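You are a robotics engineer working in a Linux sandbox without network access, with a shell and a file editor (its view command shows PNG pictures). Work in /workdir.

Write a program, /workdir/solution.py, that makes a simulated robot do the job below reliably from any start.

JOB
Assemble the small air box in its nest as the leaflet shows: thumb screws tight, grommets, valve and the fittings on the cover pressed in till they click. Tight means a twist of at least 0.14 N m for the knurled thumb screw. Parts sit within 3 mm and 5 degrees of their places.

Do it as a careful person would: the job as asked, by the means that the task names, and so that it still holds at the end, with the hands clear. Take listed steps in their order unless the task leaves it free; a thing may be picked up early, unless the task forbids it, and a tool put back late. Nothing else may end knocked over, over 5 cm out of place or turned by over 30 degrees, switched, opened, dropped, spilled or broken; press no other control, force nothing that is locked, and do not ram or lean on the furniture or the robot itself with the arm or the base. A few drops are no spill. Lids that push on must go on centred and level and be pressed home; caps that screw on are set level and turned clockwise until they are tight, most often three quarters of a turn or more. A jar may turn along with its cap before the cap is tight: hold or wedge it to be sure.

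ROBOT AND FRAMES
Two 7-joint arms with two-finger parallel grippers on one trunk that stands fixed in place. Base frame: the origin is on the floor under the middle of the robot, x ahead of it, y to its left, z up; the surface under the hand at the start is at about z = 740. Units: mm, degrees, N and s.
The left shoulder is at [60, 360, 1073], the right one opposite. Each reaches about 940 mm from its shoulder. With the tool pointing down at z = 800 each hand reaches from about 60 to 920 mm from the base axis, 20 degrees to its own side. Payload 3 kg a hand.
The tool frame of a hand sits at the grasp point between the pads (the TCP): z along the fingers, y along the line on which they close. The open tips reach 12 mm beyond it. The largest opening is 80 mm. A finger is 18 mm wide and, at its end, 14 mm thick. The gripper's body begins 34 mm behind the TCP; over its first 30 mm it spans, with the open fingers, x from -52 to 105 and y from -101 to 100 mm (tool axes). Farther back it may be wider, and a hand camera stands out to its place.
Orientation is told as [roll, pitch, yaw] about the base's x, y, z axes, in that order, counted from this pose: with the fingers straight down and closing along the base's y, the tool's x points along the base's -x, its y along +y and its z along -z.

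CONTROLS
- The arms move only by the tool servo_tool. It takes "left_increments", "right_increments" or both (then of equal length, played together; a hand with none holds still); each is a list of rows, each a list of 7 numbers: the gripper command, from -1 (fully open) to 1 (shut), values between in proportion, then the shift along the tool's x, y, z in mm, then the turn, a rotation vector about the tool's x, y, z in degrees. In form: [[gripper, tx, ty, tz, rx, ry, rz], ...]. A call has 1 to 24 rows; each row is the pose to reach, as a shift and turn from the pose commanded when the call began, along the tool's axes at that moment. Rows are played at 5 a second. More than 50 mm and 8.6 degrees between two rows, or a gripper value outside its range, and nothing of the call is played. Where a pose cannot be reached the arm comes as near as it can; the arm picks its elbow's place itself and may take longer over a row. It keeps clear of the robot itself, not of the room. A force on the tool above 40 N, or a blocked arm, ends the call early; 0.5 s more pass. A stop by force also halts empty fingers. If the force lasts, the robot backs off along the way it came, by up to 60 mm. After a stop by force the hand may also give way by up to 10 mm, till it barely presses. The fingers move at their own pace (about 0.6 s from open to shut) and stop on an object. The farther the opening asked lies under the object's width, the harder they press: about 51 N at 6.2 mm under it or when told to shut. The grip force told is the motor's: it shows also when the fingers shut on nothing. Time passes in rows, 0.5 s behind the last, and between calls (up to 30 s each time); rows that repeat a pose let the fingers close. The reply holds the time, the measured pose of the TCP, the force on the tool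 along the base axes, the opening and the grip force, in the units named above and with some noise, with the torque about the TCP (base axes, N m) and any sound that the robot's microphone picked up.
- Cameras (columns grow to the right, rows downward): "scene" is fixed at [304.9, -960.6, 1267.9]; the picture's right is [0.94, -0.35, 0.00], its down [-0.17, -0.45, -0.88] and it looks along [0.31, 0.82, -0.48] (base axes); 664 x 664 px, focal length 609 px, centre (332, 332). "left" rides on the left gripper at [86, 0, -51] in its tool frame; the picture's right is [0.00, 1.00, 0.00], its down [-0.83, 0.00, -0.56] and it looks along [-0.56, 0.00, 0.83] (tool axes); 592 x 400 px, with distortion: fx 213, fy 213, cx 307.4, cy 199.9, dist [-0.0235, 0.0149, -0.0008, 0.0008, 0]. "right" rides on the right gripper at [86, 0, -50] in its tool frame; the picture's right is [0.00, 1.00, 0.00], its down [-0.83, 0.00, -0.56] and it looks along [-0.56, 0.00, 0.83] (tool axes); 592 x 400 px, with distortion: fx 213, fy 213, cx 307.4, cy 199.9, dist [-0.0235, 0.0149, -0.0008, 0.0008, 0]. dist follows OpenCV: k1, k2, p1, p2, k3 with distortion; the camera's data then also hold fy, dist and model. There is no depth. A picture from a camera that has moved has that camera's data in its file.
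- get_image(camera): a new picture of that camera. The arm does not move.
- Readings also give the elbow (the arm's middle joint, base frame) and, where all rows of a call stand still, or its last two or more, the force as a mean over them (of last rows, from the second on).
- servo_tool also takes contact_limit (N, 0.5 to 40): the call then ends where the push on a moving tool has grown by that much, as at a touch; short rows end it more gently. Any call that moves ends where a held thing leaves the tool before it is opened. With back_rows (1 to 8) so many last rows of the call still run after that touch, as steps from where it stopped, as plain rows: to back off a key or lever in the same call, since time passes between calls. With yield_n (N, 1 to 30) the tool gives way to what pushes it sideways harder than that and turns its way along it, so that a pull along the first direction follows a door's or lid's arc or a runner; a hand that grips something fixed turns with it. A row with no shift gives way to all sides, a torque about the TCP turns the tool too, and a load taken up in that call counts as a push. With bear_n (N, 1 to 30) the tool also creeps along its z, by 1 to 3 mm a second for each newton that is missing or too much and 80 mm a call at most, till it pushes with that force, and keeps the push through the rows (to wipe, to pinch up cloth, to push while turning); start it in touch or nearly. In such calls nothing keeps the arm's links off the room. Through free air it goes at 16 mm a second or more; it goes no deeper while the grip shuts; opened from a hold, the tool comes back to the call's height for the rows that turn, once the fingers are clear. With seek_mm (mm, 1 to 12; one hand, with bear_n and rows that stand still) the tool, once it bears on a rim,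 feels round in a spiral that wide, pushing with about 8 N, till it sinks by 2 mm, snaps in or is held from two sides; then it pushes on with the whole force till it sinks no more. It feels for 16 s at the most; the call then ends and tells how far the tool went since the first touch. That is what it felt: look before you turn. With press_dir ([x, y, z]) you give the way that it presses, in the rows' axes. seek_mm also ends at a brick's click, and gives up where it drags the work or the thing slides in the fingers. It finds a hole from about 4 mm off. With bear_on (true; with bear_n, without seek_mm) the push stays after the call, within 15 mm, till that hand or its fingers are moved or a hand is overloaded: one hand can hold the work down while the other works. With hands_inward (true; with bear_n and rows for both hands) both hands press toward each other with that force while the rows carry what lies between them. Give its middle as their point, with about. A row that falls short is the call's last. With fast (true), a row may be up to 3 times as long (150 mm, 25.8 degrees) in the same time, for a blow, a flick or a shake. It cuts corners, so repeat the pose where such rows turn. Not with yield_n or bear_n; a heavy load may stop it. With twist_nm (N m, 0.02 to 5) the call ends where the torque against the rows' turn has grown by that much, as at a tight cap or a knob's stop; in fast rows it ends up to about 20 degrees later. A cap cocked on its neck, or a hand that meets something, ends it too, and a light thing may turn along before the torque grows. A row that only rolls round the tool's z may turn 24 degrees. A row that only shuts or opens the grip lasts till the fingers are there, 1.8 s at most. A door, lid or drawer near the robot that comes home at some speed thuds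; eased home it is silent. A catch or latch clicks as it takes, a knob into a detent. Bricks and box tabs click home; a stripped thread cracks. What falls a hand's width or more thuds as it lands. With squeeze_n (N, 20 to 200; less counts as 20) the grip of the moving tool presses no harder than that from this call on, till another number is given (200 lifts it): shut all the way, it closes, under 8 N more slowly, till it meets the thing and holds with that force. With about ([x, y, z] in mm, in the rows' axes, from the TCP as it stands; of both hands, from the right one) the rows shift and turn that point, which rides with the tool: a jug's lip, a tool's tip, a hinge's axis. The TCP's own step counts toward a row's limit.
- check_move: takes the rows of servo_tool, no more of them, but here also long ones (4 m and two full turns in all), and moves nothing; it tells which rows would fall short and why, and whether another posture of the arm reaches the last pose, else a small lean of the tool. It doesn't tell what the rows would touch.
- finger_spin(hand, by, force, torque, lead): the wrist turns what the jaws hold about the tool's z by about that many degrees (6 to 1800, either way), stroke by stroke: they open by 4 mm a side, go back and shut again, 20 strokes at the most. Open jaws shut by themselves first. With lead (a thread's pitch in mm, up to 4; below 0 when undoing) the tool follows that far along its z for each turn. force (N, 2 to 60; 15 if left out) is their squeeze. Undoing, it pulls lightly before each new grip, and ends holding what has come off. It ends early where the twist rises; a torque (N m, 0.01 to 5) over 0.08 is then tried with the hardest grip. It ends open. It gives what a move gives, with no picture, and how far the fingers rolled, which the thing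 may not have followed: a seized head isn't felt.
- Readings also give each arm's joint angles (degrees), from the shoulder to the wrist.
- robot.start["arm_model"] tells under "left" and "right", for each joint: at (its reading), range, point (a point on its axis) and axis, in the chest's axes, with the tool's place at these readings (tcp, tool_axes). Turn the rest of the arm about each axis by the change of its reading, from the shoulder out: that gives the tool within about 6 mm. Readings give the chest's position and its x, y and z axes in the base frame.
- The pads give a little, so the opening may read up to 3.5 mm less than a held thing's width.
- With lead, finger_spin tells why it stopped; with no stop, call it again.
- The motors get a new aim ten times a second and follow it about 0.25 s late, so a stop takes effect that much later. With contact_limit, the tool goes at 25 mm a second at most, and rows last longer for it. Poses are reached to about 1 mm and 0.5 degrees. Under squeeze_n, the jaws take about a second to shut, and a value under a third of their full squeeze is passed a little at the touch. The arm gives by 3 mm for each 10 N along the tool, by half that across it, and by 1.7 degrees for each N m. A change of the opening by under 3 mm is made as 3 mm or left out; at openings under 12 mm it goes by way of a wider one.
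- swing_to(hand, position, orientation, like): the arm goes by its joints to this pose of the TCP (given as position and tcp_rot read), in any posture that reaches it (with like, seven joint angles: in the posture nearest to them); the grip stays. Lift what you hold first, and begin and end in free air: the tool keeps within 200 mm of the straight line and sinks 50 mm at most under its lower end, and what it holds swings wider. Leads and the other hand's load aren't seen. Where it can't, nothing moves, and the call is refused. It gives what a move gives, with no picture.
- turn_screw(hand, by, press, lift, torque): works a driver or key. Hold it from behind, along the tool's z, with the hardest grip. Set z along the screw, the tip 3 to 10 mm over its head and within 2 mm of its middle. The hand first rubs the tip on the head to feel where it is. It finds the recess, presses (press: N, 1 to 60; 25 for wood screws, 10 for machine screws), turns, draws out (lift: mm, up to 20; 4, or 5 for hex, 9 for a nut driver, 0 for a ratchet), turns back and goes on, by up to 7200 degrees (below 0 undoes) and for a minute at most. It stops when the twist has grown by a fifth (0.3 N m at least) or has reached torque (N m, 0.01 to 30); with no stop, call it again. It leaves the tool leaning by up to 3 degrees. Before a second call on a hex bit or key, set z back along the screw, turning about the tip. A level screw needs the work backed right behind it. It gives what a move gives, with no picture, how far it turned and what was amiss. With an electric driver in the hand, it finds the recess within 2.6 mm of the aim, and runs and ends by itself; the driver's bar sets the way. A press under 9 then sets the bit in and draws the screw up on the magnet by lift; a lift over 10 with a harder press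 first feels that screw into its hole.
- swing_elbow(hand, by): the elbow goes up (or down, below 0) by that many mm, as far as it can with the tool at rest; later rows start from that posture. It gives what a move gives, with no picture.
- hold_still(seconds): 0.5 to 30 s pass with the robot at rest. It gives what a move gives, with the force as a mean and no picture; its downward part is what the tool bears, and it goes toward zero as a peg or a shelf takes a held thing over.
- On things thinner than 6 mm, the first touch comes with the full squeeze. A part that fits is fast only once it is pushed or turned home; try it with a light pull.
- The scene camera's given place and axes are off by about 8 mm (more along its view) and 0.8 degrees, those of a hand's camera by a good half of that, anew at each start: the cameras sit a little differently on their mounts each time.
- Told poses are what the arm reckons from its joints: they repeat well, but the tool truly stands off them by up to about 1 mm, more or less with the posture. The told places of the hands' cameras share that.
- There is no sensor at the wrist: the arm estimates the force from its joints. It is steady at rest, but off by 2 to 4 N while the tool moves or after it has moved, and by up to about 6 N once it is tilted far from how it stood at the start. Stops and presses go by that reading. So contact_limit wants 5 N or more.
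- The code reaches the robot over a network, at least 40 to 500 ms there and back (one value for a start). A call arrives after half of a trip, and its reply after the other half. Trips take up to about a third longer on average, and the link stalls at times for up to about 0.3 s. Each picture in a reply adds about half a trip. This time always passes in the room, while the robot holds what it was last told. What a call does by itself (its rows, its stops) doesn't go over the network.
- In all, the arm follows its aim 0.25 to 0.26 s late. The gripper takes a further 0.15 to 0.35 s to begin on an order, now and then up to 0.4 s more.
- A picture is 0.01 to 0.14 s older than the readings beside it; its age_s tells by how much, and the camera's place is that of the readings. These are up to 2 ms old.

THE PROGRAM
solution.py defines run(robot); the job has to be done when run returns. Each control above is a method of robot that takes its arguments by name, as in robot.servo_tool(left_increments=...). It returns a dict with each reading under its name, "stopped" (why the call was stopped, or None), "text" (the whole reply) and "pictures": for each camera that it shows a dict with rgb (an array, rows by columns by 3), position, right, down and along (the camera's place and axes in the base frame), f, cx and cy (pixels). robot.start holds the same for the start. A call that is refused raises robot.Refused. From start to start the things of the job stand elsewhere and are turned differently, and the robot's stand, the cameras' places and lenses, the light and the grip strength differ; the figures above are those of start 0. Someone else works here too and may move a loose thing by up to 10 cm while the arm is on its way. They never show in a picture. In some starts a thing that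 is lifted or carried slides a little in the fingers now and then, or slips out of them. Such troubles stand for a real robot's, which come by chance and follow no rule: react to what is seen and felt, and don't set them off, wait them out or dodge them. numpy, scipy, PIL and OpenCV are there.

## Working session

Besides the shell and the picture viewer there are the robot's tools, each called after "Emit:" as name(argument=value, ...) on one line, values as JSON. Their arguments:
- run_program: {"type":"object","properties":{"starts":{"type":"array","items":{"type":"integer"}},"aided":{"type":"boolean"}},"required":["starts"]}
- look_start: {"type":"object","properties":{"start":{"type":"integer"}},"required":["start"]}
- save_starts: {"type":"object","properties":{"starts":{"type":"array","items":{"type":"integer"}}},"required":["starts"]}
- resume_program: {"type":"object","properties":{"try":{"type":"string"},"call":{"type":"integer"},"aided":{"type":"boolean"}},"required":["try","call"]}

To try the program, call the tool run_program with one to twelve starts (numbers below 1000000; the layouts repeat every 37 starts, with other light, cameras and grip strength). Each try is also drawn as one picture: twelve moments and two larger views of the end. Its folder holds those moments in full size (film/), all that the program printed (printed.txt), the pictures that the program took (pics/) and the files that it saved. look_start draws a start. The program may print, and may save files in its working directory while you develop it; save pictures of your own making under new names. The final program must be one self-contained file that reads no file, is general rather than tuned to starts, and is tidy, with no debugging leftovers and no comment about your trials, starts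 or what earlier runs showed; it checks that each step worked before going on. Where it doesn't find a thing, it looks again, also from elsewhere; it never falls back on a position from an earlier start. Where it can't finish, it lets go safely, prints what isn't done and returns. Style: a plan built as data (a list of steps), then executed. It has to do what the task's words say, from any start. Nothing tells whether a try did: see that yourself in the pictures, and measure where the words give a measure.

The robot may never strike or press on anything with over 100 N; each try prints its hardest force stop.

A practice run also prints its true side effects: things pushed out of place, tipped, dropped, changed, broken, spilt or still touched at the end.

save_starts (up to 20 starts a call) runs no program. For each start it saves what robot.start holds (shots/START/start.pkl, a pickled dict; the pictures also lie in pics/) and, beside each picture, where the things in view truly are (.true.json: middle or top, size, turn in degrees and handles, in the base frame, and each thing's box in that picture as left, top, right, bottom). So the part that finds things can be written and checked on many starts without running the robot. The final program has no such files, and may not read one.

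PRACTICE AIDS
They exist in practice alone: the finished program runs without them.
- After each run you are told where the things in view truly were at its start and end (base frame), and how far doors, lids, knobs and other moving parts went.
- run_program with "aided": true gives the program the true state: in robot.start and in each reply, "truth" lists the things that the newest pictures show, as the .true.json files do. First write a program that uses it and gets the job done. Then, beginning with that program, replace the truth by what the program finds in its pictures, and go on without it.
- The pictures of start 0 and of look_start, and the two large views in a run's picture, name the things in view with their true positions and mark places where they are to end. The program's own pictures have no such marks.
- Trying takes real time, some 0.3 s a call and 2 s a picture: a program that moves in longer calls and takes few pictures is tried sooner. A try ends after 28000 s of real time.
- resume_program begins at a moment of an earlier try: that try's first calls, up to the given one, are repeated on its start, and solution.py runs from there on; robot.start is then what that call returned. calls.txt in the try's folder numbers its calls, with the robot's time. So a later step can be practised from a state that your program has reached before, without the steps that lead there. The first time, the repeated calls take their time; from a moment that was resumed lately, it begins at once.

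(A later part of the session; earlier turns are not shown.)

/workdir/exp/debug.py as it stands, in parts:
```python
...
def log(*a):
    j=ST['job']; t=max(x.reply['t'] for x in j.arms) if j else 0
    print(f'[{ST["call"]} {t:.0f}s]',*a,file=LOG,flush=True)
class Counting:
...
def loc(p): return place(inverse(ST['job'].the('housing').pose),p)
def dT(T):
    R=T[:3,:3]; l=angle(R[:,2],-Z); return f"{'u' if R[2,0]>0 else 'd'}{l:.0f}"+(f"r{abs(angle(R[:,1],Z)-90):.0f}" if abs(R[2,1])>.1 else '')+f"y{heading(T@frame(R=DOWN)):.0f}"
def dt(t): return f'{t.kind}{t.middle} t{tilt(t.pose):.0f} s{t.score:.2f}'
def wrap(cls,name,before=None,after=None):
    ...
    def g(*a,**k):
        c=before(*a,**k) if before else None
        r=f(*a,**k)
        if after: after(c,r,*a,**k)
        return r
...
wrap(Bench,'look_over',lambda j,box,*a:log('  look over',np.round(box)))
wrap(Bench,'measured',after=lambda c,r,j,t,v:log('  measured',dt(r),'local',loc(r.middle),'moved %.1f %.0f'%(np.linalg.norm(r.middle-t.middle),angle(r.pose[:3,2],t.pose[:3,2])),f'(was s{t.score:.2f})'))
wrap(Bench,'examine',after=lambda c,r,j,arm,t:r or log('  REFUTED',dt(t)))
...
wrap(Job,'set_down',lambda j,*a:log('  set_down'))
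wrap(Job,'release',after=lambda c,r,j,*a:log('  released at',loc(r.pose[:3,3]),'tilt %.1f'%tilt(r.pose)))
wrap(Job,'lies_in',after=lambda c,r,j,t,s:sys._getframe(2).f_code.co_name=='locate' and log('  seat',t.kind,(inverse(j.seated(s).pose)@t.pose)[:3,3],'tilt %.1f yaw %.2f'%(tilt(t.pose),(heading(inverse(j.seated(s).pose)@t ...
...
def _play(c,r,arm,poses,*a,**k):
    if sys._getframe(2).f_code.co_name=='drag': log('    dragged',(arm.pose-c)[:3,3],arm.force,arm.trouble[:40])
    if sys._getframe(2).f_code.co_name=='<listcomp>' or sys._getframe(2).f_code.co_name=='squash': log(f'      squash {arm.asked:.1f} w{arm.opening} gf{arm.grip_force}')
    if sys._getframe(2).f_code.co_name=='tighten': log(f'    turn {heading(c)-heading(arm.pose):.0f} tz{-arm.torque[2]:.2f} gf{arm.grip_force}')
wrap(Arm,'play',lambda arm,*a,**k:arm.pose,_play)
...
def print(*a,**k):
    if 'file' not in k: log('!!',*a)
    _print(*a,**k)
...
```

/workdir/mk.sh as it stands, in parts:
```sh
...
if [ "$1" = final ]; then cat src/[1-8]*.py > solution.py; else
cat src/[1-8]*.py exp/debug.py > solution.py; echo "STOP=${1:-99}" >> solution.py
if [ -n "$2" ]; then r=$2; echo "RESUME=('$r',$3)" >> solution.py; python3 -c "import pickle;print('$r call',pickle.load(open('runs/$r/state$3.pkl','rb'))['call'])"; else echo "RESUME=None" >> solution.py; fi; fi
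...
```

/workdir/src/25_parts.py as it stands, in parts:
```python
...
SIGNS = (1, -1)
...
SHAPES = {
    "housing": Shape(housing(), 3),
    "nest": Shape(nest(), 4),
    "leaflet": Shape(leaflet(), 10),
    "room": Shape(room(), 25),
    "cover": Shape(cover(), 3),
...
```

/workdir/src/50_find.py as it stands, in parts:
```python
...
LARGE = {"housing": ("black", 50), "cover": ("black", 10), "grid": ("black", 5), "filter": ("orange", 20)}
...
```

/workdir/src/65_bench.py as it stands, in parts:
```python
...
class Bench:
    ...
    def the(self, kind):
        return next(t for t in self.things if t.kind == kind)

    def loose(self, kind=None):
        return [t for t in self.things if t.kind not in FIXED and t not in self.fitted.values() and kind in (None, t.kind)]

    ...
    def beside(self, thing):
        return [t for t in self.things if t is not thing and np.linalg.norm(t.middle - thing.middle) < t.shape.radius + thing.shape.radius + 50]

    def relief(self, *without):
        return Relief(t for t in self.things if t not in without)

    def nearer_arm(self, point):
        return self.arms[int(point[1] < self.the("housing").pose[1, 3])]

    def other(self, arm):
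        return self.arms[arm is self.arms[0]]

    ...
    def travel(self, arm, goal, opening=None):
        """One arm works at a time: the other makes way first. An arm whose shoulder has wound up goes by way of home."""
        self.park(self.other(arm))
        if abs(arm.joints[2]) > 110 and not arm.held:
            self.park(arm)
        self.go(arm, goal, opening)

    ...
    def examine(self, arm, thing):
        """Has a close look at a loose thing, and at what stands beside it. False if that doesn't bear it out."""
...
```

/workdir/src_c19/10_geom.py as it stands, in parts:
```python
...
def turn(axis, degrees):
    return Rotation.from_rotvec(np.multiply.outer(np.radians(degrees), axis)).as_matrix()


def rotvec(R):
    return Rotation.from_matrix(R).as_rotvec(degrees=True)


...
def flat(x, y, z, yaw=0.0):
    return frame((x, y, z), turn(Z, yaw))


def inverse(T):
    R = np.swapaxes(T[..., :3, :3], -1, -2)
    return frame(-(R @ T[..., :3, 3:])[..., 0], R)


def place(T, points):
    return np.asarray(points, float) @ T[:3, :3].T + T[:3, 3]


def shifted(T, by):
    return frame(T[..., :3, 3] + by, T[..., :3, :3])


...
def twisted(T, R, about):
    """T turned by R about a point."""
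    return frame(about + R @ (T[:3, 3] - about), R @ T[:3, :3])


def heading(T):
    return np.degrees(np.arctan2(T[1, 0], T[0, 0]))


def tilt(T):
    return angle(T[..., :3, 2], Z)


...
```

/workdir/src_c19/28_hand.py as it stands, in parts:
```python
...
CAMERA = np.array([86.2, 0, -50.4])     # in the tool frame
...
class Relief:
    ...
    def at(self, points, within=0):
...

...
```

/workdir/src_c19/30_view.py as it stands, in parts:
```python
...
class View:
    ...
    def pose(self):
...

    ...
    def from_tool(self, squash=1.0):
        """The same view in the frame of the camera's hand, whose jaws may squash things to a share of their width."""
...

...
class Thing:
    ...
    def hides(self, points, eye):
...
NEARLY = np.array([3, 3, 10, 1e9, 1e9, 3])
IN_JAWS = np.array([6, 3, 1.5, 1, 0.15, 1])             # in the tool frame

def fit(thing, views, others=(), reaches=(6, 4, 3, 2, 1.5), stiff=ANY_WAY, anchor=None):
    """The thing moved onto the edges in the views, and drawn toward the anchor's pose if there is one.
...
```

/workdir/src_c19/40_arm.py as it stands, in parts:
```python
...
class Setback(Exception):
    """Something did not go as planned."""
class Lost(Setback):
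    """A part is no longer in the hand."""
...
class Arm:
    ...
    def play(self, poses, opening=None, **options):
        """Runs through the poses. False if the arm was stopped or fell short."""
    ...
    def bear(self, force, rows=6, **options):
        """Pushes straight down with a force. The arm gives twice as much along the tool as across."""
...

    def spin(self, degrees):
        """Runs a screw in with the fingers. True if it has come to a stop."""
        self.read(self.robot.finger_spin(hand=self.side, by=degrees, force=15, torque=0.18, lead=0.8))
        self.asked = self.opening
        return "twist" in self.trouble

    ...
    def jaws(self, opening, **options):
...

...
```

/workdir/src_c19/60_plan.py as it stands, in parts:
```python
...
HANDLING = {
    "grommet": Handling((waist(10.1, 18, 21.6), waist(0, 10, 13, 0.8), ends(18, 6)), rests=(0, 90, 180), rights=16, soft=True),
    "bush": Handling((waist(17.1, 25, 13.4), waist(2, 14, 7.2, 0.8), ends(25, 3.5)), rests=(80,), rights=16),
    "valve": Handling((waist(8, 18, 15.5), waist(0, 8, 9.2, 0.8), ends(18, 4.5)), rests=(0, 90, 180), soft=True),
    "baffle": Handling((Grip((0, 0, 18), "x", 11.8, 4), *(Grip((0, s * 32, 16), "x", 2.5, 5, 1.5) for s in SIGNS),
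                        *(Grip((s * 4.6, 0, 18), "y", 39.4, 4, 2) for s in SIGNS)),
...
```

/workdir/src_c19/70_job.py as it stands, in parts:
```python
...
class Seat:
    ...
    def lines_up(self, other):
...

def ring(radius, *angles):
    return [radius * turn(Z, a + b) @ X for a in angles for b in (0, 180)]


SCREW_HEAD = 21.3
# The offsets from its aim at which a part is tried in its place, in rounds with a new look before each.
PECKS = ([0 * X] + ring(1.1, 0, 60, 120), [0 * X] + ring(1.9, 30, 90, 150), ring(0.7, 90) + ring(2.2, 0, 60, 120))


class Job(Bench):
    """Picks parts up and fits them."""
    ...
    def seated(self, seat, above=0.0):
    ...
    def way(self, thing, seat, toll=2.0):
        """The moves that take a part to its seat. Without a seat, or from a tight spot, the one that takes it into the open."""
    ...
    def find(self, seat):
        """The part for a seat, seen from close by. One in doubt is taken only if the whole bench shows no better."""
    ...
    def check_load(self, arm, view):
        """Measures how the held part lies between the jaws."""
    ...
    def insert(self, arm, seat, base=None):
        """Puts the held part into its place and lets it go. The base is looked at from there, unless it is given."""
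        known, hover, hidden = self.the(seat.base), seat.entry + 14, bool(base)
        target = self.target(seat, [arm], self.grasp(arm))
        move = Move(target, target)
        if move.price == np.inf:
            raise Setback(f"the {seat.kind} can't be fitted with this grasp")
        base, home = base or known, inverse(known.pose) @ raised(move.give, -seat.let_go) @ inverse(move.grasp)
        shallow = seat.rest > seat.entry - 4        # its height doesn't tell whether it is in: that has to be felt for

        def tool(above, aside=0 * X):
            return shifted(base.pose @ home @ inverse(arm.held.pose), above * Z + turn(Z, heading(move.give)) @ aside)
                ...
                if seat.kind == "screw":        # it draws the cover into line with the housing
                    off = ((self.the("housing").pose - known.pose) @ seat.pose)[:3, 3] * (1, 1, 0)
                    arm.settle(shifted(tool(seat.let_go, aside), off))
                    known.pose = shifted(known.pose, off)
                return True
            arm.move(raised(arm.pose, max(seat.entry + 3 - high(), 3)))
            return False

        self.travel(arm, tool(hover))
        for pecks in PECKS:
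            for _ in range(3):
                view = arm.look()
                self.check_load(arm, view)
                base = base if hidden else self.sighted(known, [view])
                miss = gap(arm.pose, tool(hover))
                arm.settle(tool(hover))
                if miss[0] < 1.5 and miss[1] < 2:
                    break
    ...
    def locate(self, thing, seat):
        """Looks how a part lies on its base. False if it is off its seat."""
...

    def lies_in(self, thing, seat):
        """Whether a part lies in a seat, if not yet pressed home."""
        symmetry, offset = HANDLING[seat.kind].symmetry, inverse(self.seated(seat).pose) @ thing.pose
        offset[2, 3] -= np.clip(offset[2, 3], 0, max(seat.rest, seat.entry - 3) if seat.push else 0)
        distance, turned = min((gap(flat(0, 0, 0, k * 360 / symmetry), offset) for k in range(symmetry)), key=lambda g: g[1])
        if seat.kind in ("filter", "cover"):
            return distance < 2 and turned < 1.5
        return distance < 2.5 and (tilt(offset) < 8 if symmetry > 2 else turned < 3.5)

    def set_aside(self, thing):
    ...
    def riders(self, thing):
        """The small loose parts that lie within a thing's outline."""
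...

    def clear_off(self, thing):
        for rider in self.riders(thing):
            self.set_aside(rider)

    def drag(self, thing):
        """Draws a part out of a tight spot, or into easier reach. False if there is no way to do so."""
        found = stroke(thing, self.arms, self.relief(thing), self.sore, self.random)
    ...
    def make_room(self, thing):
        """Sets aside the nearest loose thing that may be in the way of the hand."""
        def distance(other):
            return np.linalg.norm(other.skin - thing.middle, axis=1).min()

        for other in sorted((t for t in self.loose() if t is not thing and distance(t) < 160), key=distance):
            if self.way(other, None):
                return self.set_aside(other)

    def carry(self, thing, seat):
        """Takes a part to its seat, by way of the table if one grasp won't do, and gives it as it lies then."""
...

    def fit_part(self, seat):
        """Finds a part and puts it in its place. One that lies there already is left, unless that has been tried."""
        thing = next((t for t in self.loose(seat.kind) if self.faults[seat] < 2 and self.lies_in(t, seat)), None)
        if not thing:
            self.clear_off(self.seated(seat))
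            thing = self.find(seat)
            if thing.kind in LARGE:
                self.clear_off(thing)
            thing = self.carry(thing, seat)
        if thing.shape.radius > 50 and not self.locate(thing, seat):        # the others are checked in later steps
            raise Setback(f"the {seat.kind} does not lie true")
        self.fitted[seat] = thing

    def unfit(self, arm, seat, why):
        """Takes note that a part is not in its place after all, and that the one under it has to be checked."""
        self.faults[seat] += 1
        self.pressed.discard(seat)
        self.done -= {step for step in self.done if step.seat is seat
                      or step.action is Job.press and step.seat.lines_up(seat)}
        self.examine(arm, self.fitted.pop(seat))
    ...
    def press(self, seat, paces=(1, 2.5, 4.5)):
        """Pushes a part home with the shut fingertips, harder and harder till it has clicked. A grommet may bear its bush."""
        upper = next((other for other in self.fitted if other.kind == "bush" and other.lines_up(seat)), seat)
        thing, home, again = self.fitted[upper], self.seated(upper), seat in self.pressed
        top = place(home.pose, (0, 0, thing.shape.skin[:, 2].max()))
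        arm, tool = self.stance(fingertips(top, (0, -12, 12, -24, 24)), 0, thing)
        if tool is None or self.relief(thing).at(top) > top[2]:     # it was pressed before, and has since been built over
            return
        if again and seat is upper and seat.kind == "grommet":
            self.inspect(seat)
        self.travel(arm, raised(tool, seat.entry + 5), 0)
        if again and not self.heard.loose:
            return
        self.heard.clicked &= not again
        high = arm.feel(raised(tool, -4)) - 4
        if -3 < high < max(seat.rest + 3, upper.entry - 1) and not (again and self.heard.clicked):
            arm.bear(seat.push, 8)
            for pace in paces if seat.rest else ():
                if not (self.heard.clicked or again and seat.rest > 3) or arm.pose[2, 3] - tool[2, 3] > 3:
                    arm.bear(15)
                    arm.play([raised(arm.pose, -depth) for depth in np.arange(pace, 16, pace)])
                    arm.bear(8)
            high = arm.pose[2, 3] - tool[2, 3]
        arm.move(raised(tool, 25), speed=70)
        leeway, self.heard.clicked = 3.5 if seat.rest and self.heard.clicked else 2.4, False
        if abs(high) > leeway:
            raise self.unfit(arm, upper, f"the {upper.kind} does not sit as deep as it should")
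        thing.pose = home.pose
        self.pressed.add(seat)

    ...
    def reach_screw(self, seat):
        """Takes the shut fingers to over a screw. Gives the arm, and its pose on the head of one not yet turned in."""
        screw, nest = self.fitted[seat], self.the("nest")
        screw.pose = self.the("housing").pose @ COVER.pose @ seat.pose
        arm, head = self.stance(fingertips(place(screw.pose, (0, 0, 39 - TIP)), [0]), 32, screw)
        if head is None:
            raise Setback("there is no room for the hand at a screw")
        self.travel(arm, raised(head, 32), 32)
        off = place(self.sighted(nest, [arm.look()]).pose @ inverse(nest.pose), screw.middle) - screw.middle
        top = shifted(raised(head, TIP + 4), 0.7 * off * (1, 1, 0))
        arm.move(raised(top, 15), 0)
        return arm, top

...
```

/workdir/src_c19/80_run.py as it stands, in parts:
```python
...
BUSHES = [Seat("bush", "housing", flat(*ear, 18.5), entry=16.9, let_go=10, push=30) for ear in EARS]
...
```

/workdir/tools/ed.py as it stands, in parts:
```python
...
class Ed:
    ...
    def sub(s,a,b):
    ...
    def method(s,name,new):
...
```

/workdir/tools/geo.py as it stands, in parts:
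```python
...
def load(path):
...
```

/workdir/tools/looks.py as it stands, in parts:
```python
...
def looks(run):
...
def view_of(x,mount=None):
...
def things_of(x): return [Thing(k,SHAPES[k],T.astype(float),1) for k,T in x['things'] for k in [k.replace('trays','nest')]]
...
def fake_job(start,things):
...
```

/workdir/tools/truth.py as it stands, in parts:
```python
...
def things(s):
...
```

View /workdir/v/b.png

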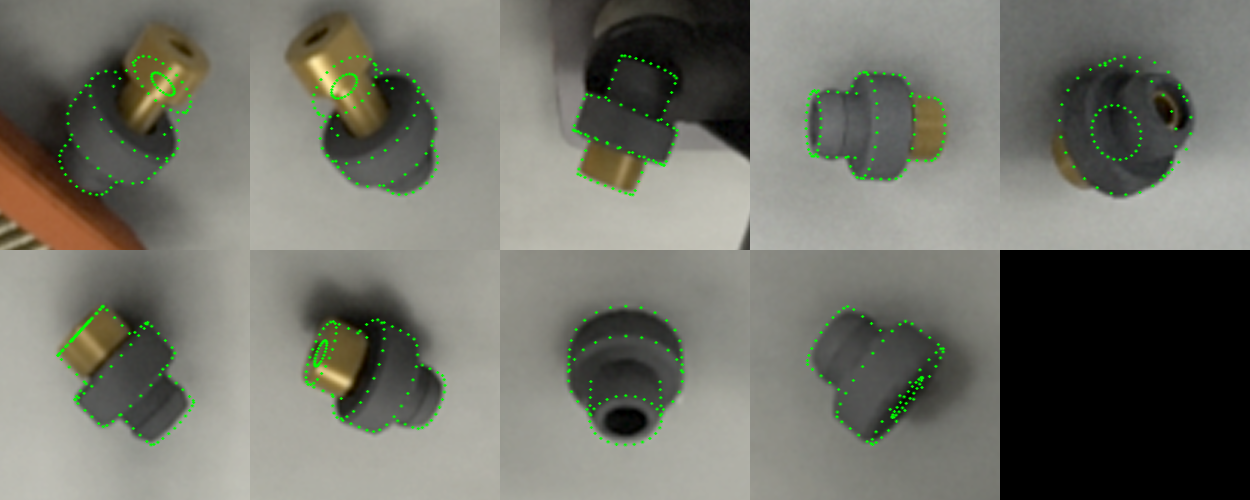

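```bash
cd /workdir && export OMP_NUM_THREADS=1 && cat > /tmp/e3.py <<'E'
import sys; sys.path.insert(0,'/workdir/tools')
from ed import Ed
with Ed('src/70_job.py') as e:
    e.method('check_load','''    def check_load(self, arm, view):
        """Measures how the held part lies between the jaws. It is taken to lie as before unless another way fits much better."""
        held = arm.held
        around = [t.at(inverse(arm.pose) @ t.pose) for t in self.beside(held.at(arm.pose @ held.pose))]
        ways = [(held.pose, 1.2)] + [(shifted(held.pose, d * way), 1) for d in (-3, 3, 7) for way in (Z, -arm.pose[2, :3])] \\
            + [(twisted(held.pose, turn(Y, a), 7 * Z), 0.9) for a in (-14, 14)] \\
            + [(held.pose @ flat(0, 0, 0, a), 1) for a in (-12, 12) if held.kind == "elbow"]
        squashes = [1] + [(arm.opening + 1) / arm.width] * bool(8 < arm.opening < arm.width - 2.5)
        fits = {fit(held.at(T), [view.from_tool(squash)], around, (4, 3, 2, 1.5), IN_JAWS, held.at(T)): credit
                for T, credit in ways for squash in squashes}
        best = max(fits, key=lambda t: t.score * fits[t])
        if not arm.holding or arm.gripped < 3 and best.score < 0.2:
            raise Lost(f"the {held.kind} is not in the hand")
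        arm.held = best if best.score > 0.2 else held
''')
E
python3 /tmp/e3.py && cat > /tmp/load.py <<'E'
import sys; sys.path.insert(0,'/workdir/tools')
from looks import *
# replays the chain of held fits of each carry, with other stiffnesses
import __main__ as M
def chain(run,stiffs):
    A=looks(run); out=[]; cur=None
    start=pickle.load(open(sorted(glob.glob(A[0]['dir']+'/state*.pkl'))[0],'rb'))['start']
    for x in A:
        if not x['held']: cur=None; continue
        if x['who']=='take' or cur is None: cur=dict(kind=x['held'][0],call=x['call'],plan=x['held'][1],looks=[]); out.append(cur)
        cur['looks'].append(x)
    res=[]
    for c in out:
        if c['kind'] in LARGE or len(c['looks'])<2: continue
        row=[]
        V=[view_of(x) for x in c['looks'][:3]]
        for S in stiffs:
            IN_JAWS[:]=S; held=Thing(c['kind'],SHAPES[c['kind']],c['plan'].astype(float)); seq=[]
            w=min((g.width for g in HANDLING[c['kind']].grips),key=lambda w:abs(w-V[0].opening-1.5-(3 if HANDLING[c['kind']].soft else 0)))
            for x,v in zip(c['looks'],V):
                j=fake_job(start,things_of(x)); arm=SimpleNamespace(held=held,pose=shifted(x['tool'],v.rig.offset),opening=x['opening'],width=w,holding=True,gripped=9)
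                j.check_load(arm,v); held=arm.held; seq.append((place(held.pose,0*X)-place(c['plan'],0*X),rotvec(held.pose[:3,:3]@c['plan'][:3,:3].T),held.score))
            row.append(seq)
        res.append((run,c['call'],c['kind'],row))
    return res
S=[np.array(s,float) for s in ([6,3,1.5,1,.15,1],[40,3,10,1,.15,1],[40,3,10,3,1,3])]
R=[]
for run in sys.argv[2:]: R+=chain(run,S)
pickle.dump(R,open(sys.argv[1],'wb'))
E
time (python3 /tmp/load.py /tmp/l1.pkl 074_start168 074_start169 074_start170 074_start171 074_start172 & python3 /tmp/load.py /tmp/l2.pkl 074_start173 074_start174 074_start175 074_start176 074_start177; wait)
cat > /tmp/load2.py <<'E'
import pickle,numpy as np
np.set_printoptions(precision=1,suppress=True,linewidth=200)
R=pickle.load(open('/tmp/l1.pkl','rb'))+pickle.load(open('/tmp/l2.pkl','rb'))
for kind in sorted(set(r[2] for r in R)):
    rows=[r for r in R if r[2]==kind]; print(kind,len(rows))
    for k in range(3):
        first=np.array([np.r_[r[3][k][0][0],r[3][k][0][1]] for r in rows]); last=np.array([np.r_[r[3][k][-1][0],r[3][k][-1][1]] for r in rows])
        print('   ',k,'last med',np.median(last,0),'p85 |last|',np.percentile(abs(last),85,0),'p85 |change|',np.percentile(abs(last-first),85,0),'s %.2f'%np.mean([r[3][k][-1][2] for r in rows]))
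for r in R:
    if (r[0][-3:],r[2]) in (('168','grommet'),('172','grommet'),('177','grommet'),('176','elbow'),('170','elbow')):
        print(r[0],r[1],r[2],*[ ' | '.join(f'{a}{b}{s:.2f}' for a,b,s in r[3][k]) for k in (0,1)],sep='\n     ')
E
python3 /tmp/load2.py
```

```text
baffle 12
    0 last med [ 0.1  0.1 -0.3  0.  -0.   0. ] p85 |last| [0.8 0.7 0.7 0.9 2.9 0.3] p85 |change| [0.3 0.5 0.7 0.4 0.9 0.2] s 0.62
    1 last med [-0.   0.1 -0.  -0.  -0.  -0. ] p85 |last| [0.6 0.6 0.6 1.  3.  0.4] p85 |change| [0.3 0.5 0.4 0.5 1.6 0.2] s 0.62
    2 last med [ 0.   0.1 -0.   0.   0.1 -0. ] p85 |last| [0.4 0.6 0.6 0.7 2.1 0.3] p85 |change| [0.2 0.4 0.4 0.3 0.9 0.2] s 0.62
bung 6
    0 last med [-0.6 -0.   0.3 -0.   0.8  0. ] p85 |last| [0.8 0.2 0.7 0.3 3.  0.1] p85 |change| [0.5 0.1 0.4 0.2 1.9 0. ] s 0.50
    1 last med [ 0.  -0.1 -0.2 -0.1  0.9  0. ] p85 |last| [0.3 0.2 0.7 0.3 3.2 0.1] p85 |change| [0.4 0.1 0.4 0.2 2.3 0. ] s 0.47
    2 last med [-0.1 -0.1 -0.3 -0.   0.5  0. ] p85 |last| [0.2 0.3 0.7 0.1 1.6 0. ] p85 |change| [0.1 0.2 0.5 0.1 0.9 0. ] s 0.48
bush 32
    0 last med [-0.2 -0.  -0.  -0.  -0.1 -0. ] p85 |last| [0.7 0.7 0.6 0.8 2.5 0.2] p85 |change| [0.6 0.5 0.5 0.5 1.9 0.2] s 0.54
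    1 last med [-0.1 -0.  -0.1 -0.  -0.1 -0. ] p85 |last| [0.6 0.7 0.6 0.8 2.8 0.2] p85 |change| [0.5 0.5 0.3 0.5 2.2 0.1] s 0.53
    2 last med [-0.  -0.  -0.1 -0.  -0.  -0. ] p85 |last| [0.2 0.5 0.6 0.4 1.  0.1] p85 |change| [0.1 0.5 0.3 0.3 0.5 0.1] s 0.53
cap 6
    0 last med [-0.6 -0.   0.  -0.1 -0.3  0.1] p85 |last| [0.9 0.2 0.5 0.3 0.7 0.4] p85 |change| [0.6 0.7 0.5 0.8 0.5 0.2] s 0.66
    1 last med [-0.3 -0.  -0.3 -0.1 -0.2  0.2] p85 |last| [0.4 0.2 0.4 0.3 0.8 0.3] p85 |change| [0.3 0.4 0.2 0.7 0.1 0.2] s 0.64
    2 last med [-0.3 -0.  -0.3 -0.1 -0.2  0.1] p85 |last| [0.4 0.2 0.4 0.2 0.8 0.1] p85 |change| [0.3 0.4 0.3 0.3 0.2 0.1] s 0.64
elbow 12
    0 last med [ 0.2  0.2  0.2  0.3 -0.7  0. ] p85 |last| [0.5 0.5 0.8 1.6 2.1 1.2] p85 |change| [0.3 0.4 0.6 0.8 2.2 1.3] s 0.49
    1 last med [ 0.   0.1  0.3  0.4 -0.7  0. ] p85 |last| [0.9 0.4 0.9 1.7 2.7 1.4] p85 |change| [0.4 0.4 0.5 0.7 1.3 1.4] s 0.49
    2 last med [ 0.   0.1  0.4  0.1 -0.7  0. ] p85 |last| [0.2 0.4 0.5 0.9 1.  0.6] p85 |change| [0.1 0.3 0.3 0.3 0.6 0.5] s 0.47
grommet 38
    0 last med [-0.1 -0.   0.   0.1  0.9 -0. ] p85 |last| [0.9 1.1 1.3 0.5 2.7 0.1] p85 |change| [0.7 0.7 0.5 0.5 2.5 0.1] s 0.49
    1 last med [ 0.1 -0.1 -0.1  0.   0.9 -0. ] p85 |last| [0.4 1.1 1.1 0.5 3.  0.1] p85 |change| [0.4 0.7 0.5 0.5 2.4 0.1] s 0.48
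    2 last med [ 0.  -0.1  0.   0.1  0.6 -0. ] p85 |last| [0.3 1.  1.  0.3 1.8 0. ] p85 |change| [0.2 0.7 0.4 0.2 1.2 0. ] s 0.47
screw 32
    0 last med [-0.5 -0.   0.4  0.  -0.5  0. ] p85 |last| [1.4 0.4 1.2 0.5 2.  0.3] p85 |change| [1.  0.3 1.2 0.7 2.1 0.2] s 0.59
    1 last med [-0.3 -0.1  0.1  0.  -0.4 -0. ] p85 |last| [0.7 0.4 1.1 0.6 1.8 0.4] p85 |change| [0.7 0.4 0.8 0.7 2.2 0.3] s 0.58
    2 last med [-0.1 -0.1 -0.  -0.  -0.3  0. ] p85 |last| [0.6 0.3 1.  0.5 1.4 0.2] p85 |change| [0.4 0.3 0.6 0.5 1.4 0.2] s 0.57
sensor 9
    0 last med [ 0.  -0.  -0.5  0.1 -0.4  0.1] p85 |last| [1.6 0.8 0.9 0.8 5.1 0.7] p85 |change| [1.6 0.3 1.1 0.6 5.6 0.5] s 0.53
    1 last med [-0.4 -0.  -0.4  0.1 -0.5 -0.1] p85 |last| [1.4 0.8 0.9 0.7 5.  0.7] p85 |change| [1.4 0.3 1.1 0.8 5.8 0.6] s 0.53
    2 last med [-0.1 -0.  -0.3  0.  -0.7 -0.1] p85 |last| [0.5 0.7 0.9 0.5 2.  0.4] p85 |change| [0.5 0.3 0.3 0.6 1.9 0.2] s 0.49
straightener 6
    0 last med [ 0.6 -0.   0.3 -0.1  3.3 -0. ] p85 |last| [1.1 0.2 0.9 0.5 3.9 0.2] p85 |change| [0.5 0.2 0.6 0.4 1.9 0.1] s 0.69
    1 last med [ 0.6 -0.   0.  -0.1  2.4  0. ] p85 |last| [1.  0.2 0.5 0.5 3.6 0.2] p85 |change| [0.5 0.2 0.4 0.5 1.5 0.1] s 0.68
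    2 last med [ 0.5 -0.  -0.1 -0.   1.8  0. ] p85 |last| [0.7 0.1 0.4 0.3 2.5 0. ] p85 |change| [0.5 0.1 0.4 0.2 1.4 0. ] s 0.67
valve 9
    0 last med [-0.7 -0.  -0.1 -0.2 -4.  -0. ] p85 |last| [1.3 0.5 0.8 0.8 5.4 0.1] p85 |change| [1.  0.5 0.8 0.4 3.8 0.1] s 0.49
    1 last med [-0.7  0.  -0.3 -0.2 -4.1 -0. ] p85 |last| [0.9 0.5 0.5 0.8 5.4 0.1] p85 |change| [0.6 1.  0.5 0.4 3.5 0.1] s 0.47
    2 last med [-0.   0.  -0.  -0.1  0.   0. ] p85 |last| [0.2 0.3 0.5 0.2 1.4 0. ] p85 |change| [0.1 1.1 0.5 0.2 0.8 0. ] s 0.46
074_start168
     117
     grommet
     [-0.2 -0.7  0. ][-0.1 -0.5 -0. ]0.42 | [-0.6 -0.3 -0.1][ 0.5 -1.2 -0. ]0.52 | [-0.9 -0.3  0.2][ 0.4 -2.  -0. ]0.55
     [-0.1 -0.7 -0. ][-0.1 -0.3 -0. ]0.41 | [-0.2 -0.3 -0.2][ 0.5 -0.9 -0. ]0.50 | [-0.3 -0.3 -0.1][ 0.5 -1.5 -0. ]0.53
074_start168
     169
     grommet
     [ 0.  -1.2 -0. ][-0.2  0.9  0.1]0.46 | [-0.1 -1.1 -0.3][-0.3  0.6  0.1]0.32 | [-0.  -1.4 -0.1][-0.3  0.5  0.1]0.46
     [ 0.1 -1.2 -0.1][-0.2  1.   0.1]0.46 | [-0.1 -1.2 -0.1][-0.2 -0.2  0.1]0.32 | [-0.1 -1.6 -0.1][ 0.  -0.2 -0. ]0.44
074_start168
     346
     grommet
     [ 0.2 -0.9 -0.1][ 0.1  2.4 -0. ]0.41 | [ 0.2 -1.3 -0.2][ 0.5  2.5 -0.1]0.50 | [ 0.2 -1.4 -0.1][ 0.4  2.9 -0.1]0.47
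     [ 0.3 -0.9 -0.2][ 0.1  2.4 -0. ]0.41 | [ 0.3 -1.3 -0.3][ 0.5  2.6 -0.1]0.50 | [ 0.4 -1.4 -0.2][ 0.4  2.9 -0.1]0.46
074_start168
     487
     grommet
     [-0.3 -1.  -0.1][-0.1 -0.7  0. ]0.41 | [ 0.  -0.8  0.3][-0.  1. -0.]0.52 | [ 0.1 -0.6  0.2][ 0.2  1.7 -0. ]0.55
     [-0.  -1.  -0.2][-0. -0. -0.]0.41 | [ 0.2 -0.8  0.1][-0.   1.3 -0. ]0.52 | [ 0.3 -0.6  0.1][ 0.2  1.8 -0. ]0.55
074_start168
     1378
     grommet
     [-0.1  0.   1.5][-0.1  1.1  0. ]0.51 | [-5.9 -0.1  5.4][-0.1  0.5 -0. ]0.59 | [-5.6 -0.2  5.3][-0.2  0.3  0.1]0.67
     [-0.1 -0.1  0.3][ 0.1 -1.2  0.1]0.42 | [-6.1 -0.5  4.3][-0.1 -2.9  0.6]0.58 | [-5.9 -0.2  4.7][-0.1 -2.2  0.6]0.68
074_start170
     1326
     elbow
     [0.1 0.5 0.8][-0.7 -0.5  0.4]0.51 | [0.5 0.2 0.7][0.1 0.5 0.2]0.55
     [0.  0.5 0.6][-0.6 -1.   0.5]0.51 | [0.1 0.1 0.7][-0.8 -0.6  0.4]0.49
074_start172
     117
     grommet
     [-0.2  0.2 -0.4][0.1 0.  0. ]0.40 | [-0.5 -0.4 -0.4][ 0.4 -1.   0. ]0.48 | [-0.9 -0.3 -0.3][ 0.8 -2.2  0. ]0.51
     [-0.   0.2 -0.4][0.1 0.3 0. ]0.39 | [-0.2 -0.4 -0.5][ 0.3 -0.7  0. ]0.48 | [-0.4 -0.2 -0.5][ 0.7 -1.5  0. ]0.50
074_start172
     156
     grommet
     [-0.4  0.3 -0.6][-0.5 -0.3  0.1]0.43 | [-0.1  0.3 -0.7][-0.1  1.9  0. ]0.47 | [-0.5  0.2 -1. ][ 0.2 -0.8 -0. ]0.37
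     [-0.2  0.3 -0.6][-0.5 -0.2  0.1]0.42 | [ 0.2  0.3 -0.8][-0.2  2.   0. ]0.47 | [-0.3  0.1 -1.1][ 0.2 -0.4 -0. ]0.36
074_start172
     213
     grommet
     [ 0.2  0.3 -0.5][ 0.3  2.3 -0.1]0.35 | [ 0.6 -0.1 -0.5][ 0.9  4.8 -0.2]0.35 | [ 0.6 -0.4 -3. ][ 1.1  4.5 -0.2]0.38
     [ 0.2  0.3 -0.5][ 0.4  2.2 -0.1]0.35 | [ 0.7 -0.1 -0.6][ 0.9  4.8 -0.2]0.35 | [ 0.6 -0.3 -3.1][ 1.   4.2 -0.2]0.37
074_start172
     381
     grommet
     [0.1 0.4 0.1][-0.2  1.2  0. ]0.44 | [ 0.2  0.4 -0.2][ 0.2  2.  -0. ]0.56
     [0.2 0.4 0. ][-0.2  1.3  0. ]0.44 | [ 0.3  0.4 -0.2][ 0.2  1.9 -0. ]0.56
074_start176
     1467
     elbow
     [-0.3  0.2 -0.5][ 1.3 -1.6 -1.4]0.37 | [-0.2  0.2 -0.4][ 1.6 -0.8 -1.6]0.43
     [-0.4  0.2 -0.6][ 1.3 -1.9 -1.4]0.36 | [-0.3  0.3 -0.4][ 1.5 -0.8 -1.7]0.44
074_start176
     1504
     elbow
     [ 0.3 -0.1  0.5][-0.3  0.7  0.6]0.39 | [0.2 0.3 1. ][ -1.5  -1.1 -11.4]0.29 | [0.2 0.4 1. ][ -1.8  -2.3 -11.2]0.33
     [ 0.2 -0.1  0.5][-0.3  0.6  0.6]0.39 | [0.7 0.2 1. ][ -1.7   1.4 -14.5]0.32 | [0.8 0.3 1.1][ -2.    1.7 -15.1]0.36
074_start177
     118
     grommet
     [-0.1 -0.1 -1.2][-0.2  1.3  0. ]0.36 | [-0.3  0.  -1.5][0.1 1.1 0. ]0.39 | [-0.3 -0.  -1.6][ 0.7  1.  -0. ]0.40
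     [-0.4  0.1 -0.8][-0.4 -1.5 -0. ]0.30 | [-0.1  0.  -1.4][-0.2  0.9 -0. ]0.36 | [-0.1 -0.  -1.6][ 0.3  0.9 -0. ]0.39
074_start177
     195
     grommet
     [-0.9 -0.3  0.4][-0.5 -4.3 -0.1]0.52 | [-1.3  0.1 -0.1][-0.2 -6.1 -0. ]0.44
     [-0.7 -0.3  0.1][-0.5 -4.4 -0.1]0.52 | [-0.9  0.1 -0.2][-0.2 -5.7 -0. ]0.44
074_start177
     243
     grommet
     [ 0.3 -0.5 -0.6][-0.4  3.   0. ]0.47 | [-0.1 -0.1 -0.7][-0.7  1.2  0. ]0.50 | [-0.2  0.  -0.6][-0.8  1.3  0. ]0.48
     [ 0.4 -0.5 -0.6][-0.4  3.1  0. ]0.46 | [ 0.1 -0.1 -0.8][-0.7  1.3  0. ]0.50 | [ 0.1 -0.  -0.8][-0.7  1.7  0. ]0.48
074_start177
     526
     grommet
     [-0.1 -0.7  1.3][-0.2  1.7 -0.1]0.52 | [-0.2  0.3  1.2][0.1 2.8 0.1]0.73 | [-0.3  0.4  1.1][0.2 2.6 0.2]0.73
     [-0.1 -0.7  0.5][-0.1 -0.7 -0.1]0.45 | [0.3 0.3 0.8][0.2 2.6 0.1]0.71 | [0.3 0.4 0.9][0.2 3.  0.2]0.71
real	6m45.579s
user	9m46.166s
sys	1m21.840s
```

```bash
cd /workdir && export OMP_NUM_THREADS=1 && cat > /tmp/e4.py <<'E'
import sys; sys.path.insert(0,'/workdir/tools')
from ed import Ed
with Ed('src/30_view.py') as e:
    e.sub('IN_JAWS = np.array([6, 3, 1.5, 1, 0.15, 1])             #','IN_JAWS = np.array([15, 3, 4, 1.5, 0.3, 1])             #')
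with Ed('src/40_arm.py') as e:
    e.sub('''    def spin(self, degrees):''','''    def shove(self, force):
        """Pushes straight down, harder step by step up to a force. It stops at a click, so as not to lunge after the part."""
        give = self.pose[:3, :3] @ (-self.pose[2, :3] * (0.15, 0.15, 0.3))
        for _ in range(round(force / 5)):
            if self.heard.clicked or not self.play([shifted(self.pose, 5 * give)]):
                return

    def spin(self, degrees):''')
with Ed('src/70_job.py') as e:
    e.sub('''def ring(radius, *angles):
    return [radius * turn(Z, a + b) @ X for a in angles for b in (0, 180)]
''','''def mirrored(*offsets):
    return [np.array((*offset, 0)) for x, y in offsets for offset in dict.fromkeys((a * x, b * y) for a in SIGNS for b in SIGNS)]
''')
    e.sub('''# The offsets from its aim at which a part is tried in its place, in rounds with a new look before each.
PECKS = ([0 * X] + ring(1.1, 0, 60, 120), [0 * X] + ring(1.9, 30, 90, 150), ring(0.7, 90) + ring(2.2, 0, 60, 120))
''','''# The offsets from its aim at which a part is tried in its place, in rounds with a new look before each.
# They reach farthest along x, the way in which the camera looks.
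PECKS = (mirrored((0, 0), (1.2, 0), (0.6, 1), (2.4, 0)), mirrored((0, 0), (1.2, 0), (1.8, 1), (0, 1.9)),
         mirrored((0, 0.7), (3.5, 0), (3, 1), (1.2, 2)))
''')
    e.sub('''        known, hover, hidden = self.the(seat.base), seat.entry + 14, bool(base)
''','''        known, hidden = self.the(seat.base), bool(base)
''')
    e.sub('''        self.travel(arm, tool(hover))
        for pecks''','''        hover = min(seat.entry + np.array([14, 24, 34]),       # as low as the camera still sees the part over the walls
                    key=lambda h: known.hides(place(tool(h), arm.held.skin), place(tool(h), CAMERA)).mean() + h / 300)
        self.travel(arm, tool(hover))
        for pecks''')
    e.method('lies_in','''    def lies_in(self, thing, seat):
        """Whether a part lies in a seat, if not yet pressed home."""
        pitch, offset = 360 / HANDLING[seat.kind].symmetry, inverse(self.seated(seat).pose) @ thing.pose
        offset[2, 3] -= np.clip(offset[2, 3], 0, max(seat.rest, seat.entry - 3) if seat.push else 0)
        distance, yaw = np.linalg.norm(offset[:3, 3]), abs((heading(offset) + pitch / 2) % pitch - pitch / 2) * (pitch > 90)
        if seat.kind in ("filter", "cover"):
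            return distance < 2 and np.hypot(tilt(offset), yaw) < 1.5
        return distance < 2.5 and yaw < 3 and tilt(offset) < (3.5 if thing.shape.radius > 50 else 8)
''')
    e.method('clear_off','''    def clear_off(self, thing):
        """Sets aside what lies within a thing's outline, but for the only part of its own kind."""
        for rider in self.riders(thing):
            if rider.kind != thing.kind or self.wanted[thing.kind] > 1:
                self.set_aside(rider)
''')
    e.sub('''            if self.way(other, None):
                return self.set_aside(other)
''','''            if not self.examine(self.nearer_arm(other.middle), other):
                return
            if self.way(other, None):
                return self.carry(other, None)
''')
    e.method('fit_part','''    def fit_part(self, seat):
        """Finds a part and puts it in its place. One that lies there already is left, unless that has been tried."""
        if seat in self.fitted:
            return
        thing = next((t for t in self.loose(seat.kind) if self.faults[seat] < 2 and self.lies_in(t, seat)), None)
        if not thing:
            self.clear_off(self.seated(seat))
            thing = self.find(seat)
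            if thing.kind in LARGE:
                self.clear_off(thing)
            thing = self.carry(thing, seat)
        if (thing.shape.radius > 50 or thing.kind == "elbow") and not self.locate(thing, seat):     # others are checked later
            raise Setback(f"the {seat.kind} does not lie true")
        if thing.shape is SHAPES["bushed grommet"]:
            upper, thing.shape = next(other for other in BUSHES if other.lines_up(seat)), SHAPES["grommet"]
            self.fitted[upper] = self.seated(upper)
            self.things.append(self.fitted[upper])
        self.fitted[seat] = thing
''')
    e.sub('''        if tool is None or self.relief(thing).at(top) > top[2]:     # it was pressed before, and has since been built over
            return
''','''        if tool is None or self.relief(thing).at(top) > top[2]:
            if again:       # it has been built over since
                return
            self.make_room(thing)
            raise Setback(f"there is no room to press the {seat.kind}")
''')
    e.sub('''            arm.bear(seat.push, 8)
''','''            if seat.rest > 3:
                arm.shove(seat.push)
            arm.bear(20 if self.heard.clicked and seat.rest > 3 else seat.push, 8)
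''')
    e.sub('''        if head is None:
            raise''','''        if head is None:
            self.make_room(screw)
            raise''')
with Ed('exp/debug.py') as e:
    e.sub('''    if sys._getframe(2).f_code.co_name=='tighten': log(f'    turn''','''    if sys._getframe(2).f_code.co_name=='shove': log(f'      shove d{(arm.pose-c)[:3,3]} F{arm.force}')
    if sys._getframe(2).f_code.co_name=='tighten': log(f'    turn''')
    e.sub('''wrap(Job,'release',after=lambda c,r,j,*a:log('  released at',loc(r.pose[:3,3]),'tilt %.1f'%tilt(r.pose)))''',
          '''wrap(Job,'release',lambda j,arm,o:f'F{arm.force} w{arm.opening}>{o:.0f} {dT(arm.pose)}',lambda c,r,j,*a:log('  released at',loc(r.pose[:3,3]),'tilt %.1f'%tilt(r.pose),c))''')
    e.sub('''log('  measured',dt(r),''','''log('  measured','PAIR'*(r.shape is not SHAPES[r.kind]),dt(r),''')
E
python3 /tmp/e4.py && ./mk.sh && grep -n "def heading" -A4 src/10_geom.py; cat tools/pops.py; python3 tools/pops.py 074_start168 074_start171 074_start177 074_start174 074_start176; head -c 1500 runs/074_start171/calls.txt
```

```text
81:def heading(T):
82-    return np.degrees(np.arctan2(T[1, 0], T[0, 0]))
83-
84-
85-def tilt(T):
import sys,glob,re
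for run in sys.argv[1:]:
  for d in sorted([p[:-8] for p in glob.glob(f'/workdir/runs/{run}_start*/log.txt')]):
    L=open(d+'/log.txt',errors='ignore').read().split('\n'); step=''; last=-99
    for i,l in enumerate(L):
        m=re.search(r'STEP (\d+) (\w+) (\w*) try (\d+)',l)
        if m: step=' '.join(m.groups())
        if 'heard' in l and 'pop' in l:
            nxt=next((x for x in L[i:i+60] if ' truth ' in x),'')
            m=re.search(r'bu (.*) gr (.*) sc',nxt)
            prev=re.sub(r'\[.*?\]\s*','',L[i-1],count=1)[:34]
            h=l.split('heard')[1]
            h=re.sub(r'[^a-z,;]+',' ',h); h=' '.join(w for w in h.split() if w.strip(',;') in('pop','snap','thud','click','twice','times','crack'))
            print(d[-12:-9],d[-3:],l[1:].split(']')[0].ljust(10),step.ljust(24),h.ljust(18),'|',prev.ljust(34),'|',m and (re.sub(r'y-?\d+|z','',m[1]),m[2]))
1 2.4 s servo_tool
2 4.1 s servo_tool
3 4.2 s get_image
4 5.8 s servo_tool
5 5.9 s get_image
6 7.7 s servo_tool
7 7.9 s get_image
8 9.4 s servo_tool
9 9.5 s get_image
10 12.9 s servo_tool
11 13.1 s get_image
12 15.4 s servo_tool
13 15.6 s get_image
14 17.7 s servo_tool
15 17.9 s get_image
16 19.8 s servo_tool
17 19.9 s get_image
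18 21.9 s servo_tool
19 22.0 s get_image
20 23.9 s servo_tool
21 24.1 s get_image
22 26.8 s servo_tool
23 26.9 s get_image
24 29.6 s servo_tool
25 29.8 s get_image
26 32.7 s servo_tool
27 32.8 s get_image
28 36.2 s servo_tool
29 36.3 s get_image
30 40.0 s servo_tool
31 40.1 s get_image
32 42.0 s servo_tool
33 42.2 s get_image
34 44.8 s servo_tool
35 44.9 s get_image
36 47.0 s servo_tool
37 47.2 s get_image
38 50.1 s servo_tool
39 50.3 s get_image
40 52.0 s servo_tool
41 52.2 s get_image
42 54.1 s servo_tool
43 54.2 s get_image
44 56.0 s servo_tool
45 56.1 s get_image
46 58.0 s servo_tool
47 58.1 s get_image
48 62.3 s servo_tool
49 62.4 s get_image
50 64.2 s servo_tool
51 64.3 s get_image
52 70.2 s servo_tool
53 71.7 s servo_tool
54 71.8 s get_image
55 73.6 s servo_tool
56 73.7 s get_image
57 76.1 s servo_tool
58 76.2 s get_image
59 79.0 s servo_tool
60 79.1 s get_image
61 80.9 s servo_tool
62 81.0 s get_image
63 83.3 s servo_tool
64 83.5 s get_image
65 85.4 s servo_tool
66 85.5 s get_image
67 87.5 s servo_tool
68 87.6 s get_image
69 89.9 s servo_tool
70 90.0 s get_image
71 91.4 s swing_elbow
72 93.2 s servo_tool
73 93.3 s get_image
74 98.5 s servo_too
```

```bash
cd /workdir && python3 tools/pops.py 074; for s in 168 171 177; do echo == $s; grep -a -n -B7 -A3 "heard.*\(pop\|thud\)" runs/074_start$s/log.txt | cut -c1-170 | head -60; done
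```

```text
074 168 1163 1789s 30 fit_part screw 1      pop, pop           | load [-0.4 -0.1  0.6] [ 0.4 -0.9 - | ('770 771', '766 766')
074 171 335 528s   9 fit_part bush 1        pop                | feel -0.2 z796.0 xy[-0.5  0.2]     | ('772 771', '767 766 766')
074 174 683 1255s  16 press valve 1         snap, pop          | feel 9.2 z787.2 xy[-0.4  0.7] touc | ('', '')
074 176 677 1130s  16 press valve 1         snap, pop          | feel 9.7 z787.7 xy[0.4 0.3] touch  | ('771 772 771', '766 767 766')
074 177 408 596s   11 fit_part bush 1       pop                | feel -0.3 z795.8 xy[ 0.  -0.3]     | ('746 771 771', '766 766')
== 168
514-[1145 1767s]     load [-0.2  0.   0.5] [ 0.  -1.4  0. ] s0.61 w20.8 gf39.4
515-[1145 1767s]   insert
516-[1149 1775s]     load [-0.3 -0.1  0.6] [-0.3 -0.4  0.3] s0.46 w20.8 gf39.6
517-[1149 1775s]     sighted cover [ 0.6 -0.1 -0.3] 0.2 s0.47 n1
518-[1153 1780s]     feel 0.4 z859.1 xy[-0.5  0.7] 
519-[1157 1785s]     feel 0.2 z852.0 xy[0.5 1.1] 
520-[1161 1788s]     load [-0.4 -0.1  0.6] [ 0.4 -0.9 -0.5] s0.40 w20.8 gf39.6
521:[1163 1789s]      heard pop, pop
522-[1163 1791s]   released at [ 69.6 -75.1  70.3] tilt 1.0
523-[1164 1791s]       truth insert bu z770y-164 z771y96 gr 766 766 sc 483,-71,824t0 483,69,822t0 637,-70,822t0 co 560,0,832 ho 560,0
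524-[1165 1791s]       truth  bu z770y-163 z771y96 gr 766 766 sc 483,-71,824t0 483,69,822t0 637,-70,822t0 co 560,0,832 ho 560,0
== 171
130-[319 508s]   insert
131-[322 514s]     load [-0.1 -0.4  0.1] [ 0.2  0.2 -0.1] s0.45 w12.8 gf24.2
132-[322 514s]     sighted housing [0.1 0.7 0.3] 0.1 s0.57 n1
133-[326 518s]     load [-0.  -0.3  0. ] [ 0.4 -0.4 -0.1] s0.52 w12.8 gf24.9
134-[326 518s]     sighted housing [0.2 0.9 0.2] 0.2 s0.59 n1
135-[330 523s]     feel -0.2 z807.4 xy[0.5 0.4] 
136-[334 528s]     feel -0.2 z796.0 xy[-0.5  0.2] 
137:[335 528s]      heard pop
138-[336 531s]   released at [117.  -34.1  27. ] tilt 0.3
139-[337 531s]       truth insert bu z772y73 z771y43 gr 767 766 766 sc  co  ho 
140-[338 531s]       truth  bu z772y73 z771y43 gr 767 766 766 sc  co  ho 
--
388-[855 1372s]     load [-2.7 -0.5  1.8] [-0.3 -0.3 -0.1] s0.67 w20.3 gf39.8
389-[855 1372s]     sighted cover [0.8 0.2 0.7] 0.0 s0.47 n1
390-[859 1376s]     load [-0.6  0.3  0. ] [ 0.  -0.8 -0.1] s0.68 w20.3 gf40.2
391-[859 1376s]     sighted cover [0.6 0.  0.6] 0.2 s0.47 n1
392-[863 1382s]     feel 0.1 z864.6 xy[-0.   0.3] 
393-[864 1383s]     feel 0.9 z858.5 xy[ 0.8 -0.5] 
394-[868 1386s]     load [-0.4  0.   0.2] [ 0.  -0.5 -0.4] s0.73 w20.3 gf40.4
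395:[870 1388s]      heard thud, thud
396-[870 1389s]   released at [ 69.4 -76.2  70.1] tilt 1.1
397-[871 1389s]       truth insert bu z771y43 z771y74 z771y-80 gr 766 766 766 sc 484,220,822t0 638,80,822t0 co 561,150,832 ho 
398-[872 1389s]       truth  bu z771y43 z771y74 z771y-80 gr 766 766 766 sc 484,220,822t0 638,80,822t0 co 561,150,832 ho 
399:[873 1389s]      heard thud, thud, thud
400-[873 1390s] STEP 31 start_screw screw try 1 cpu 112
401-[873 1390s]   stance right d0y0
402-[877 1399s]     sighted nest [-0.1 -1.   0.1] -0.0 s0.75 n1
== 177
158-[395 582s]   insert
159-[398 586s]     load [ 0.  -0.1  0.1] [ 0.3 -0.7  0. ] s0.54 w12.6 gf27.1
160-[398 586s]     sighted housing [-0.3  0.9 -0.4] 0.3 s0.63 n1
161-[402 589s]     load [0.  0.2 0.1] [0. 0. 0.] s0.53 w12.6 gf28.1
162-[402 589s]     sighted housing [-0.4  0.8 -0.3] 0.3 s0.65 n1
163-[406 594s]     feel 0.1 z807.6 xy[0.2 0.1] 
164-[407 596s]     feel -0.3 z795.8 xy[ 0.  -0.3] 
165:[408 596s]      heard pop
166-[409 599s]   released at [117.1  34.3  26.4] tilt 0.4
167-[410 599s]       truth insert bu z746y-100 z771y165 z771y-75 gr 766 766 sc  co  ho 
168-[411 599s]       truth  bu z746y-100 z771y165 z771y-75 gr 766 766 sc  co  ho 
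```

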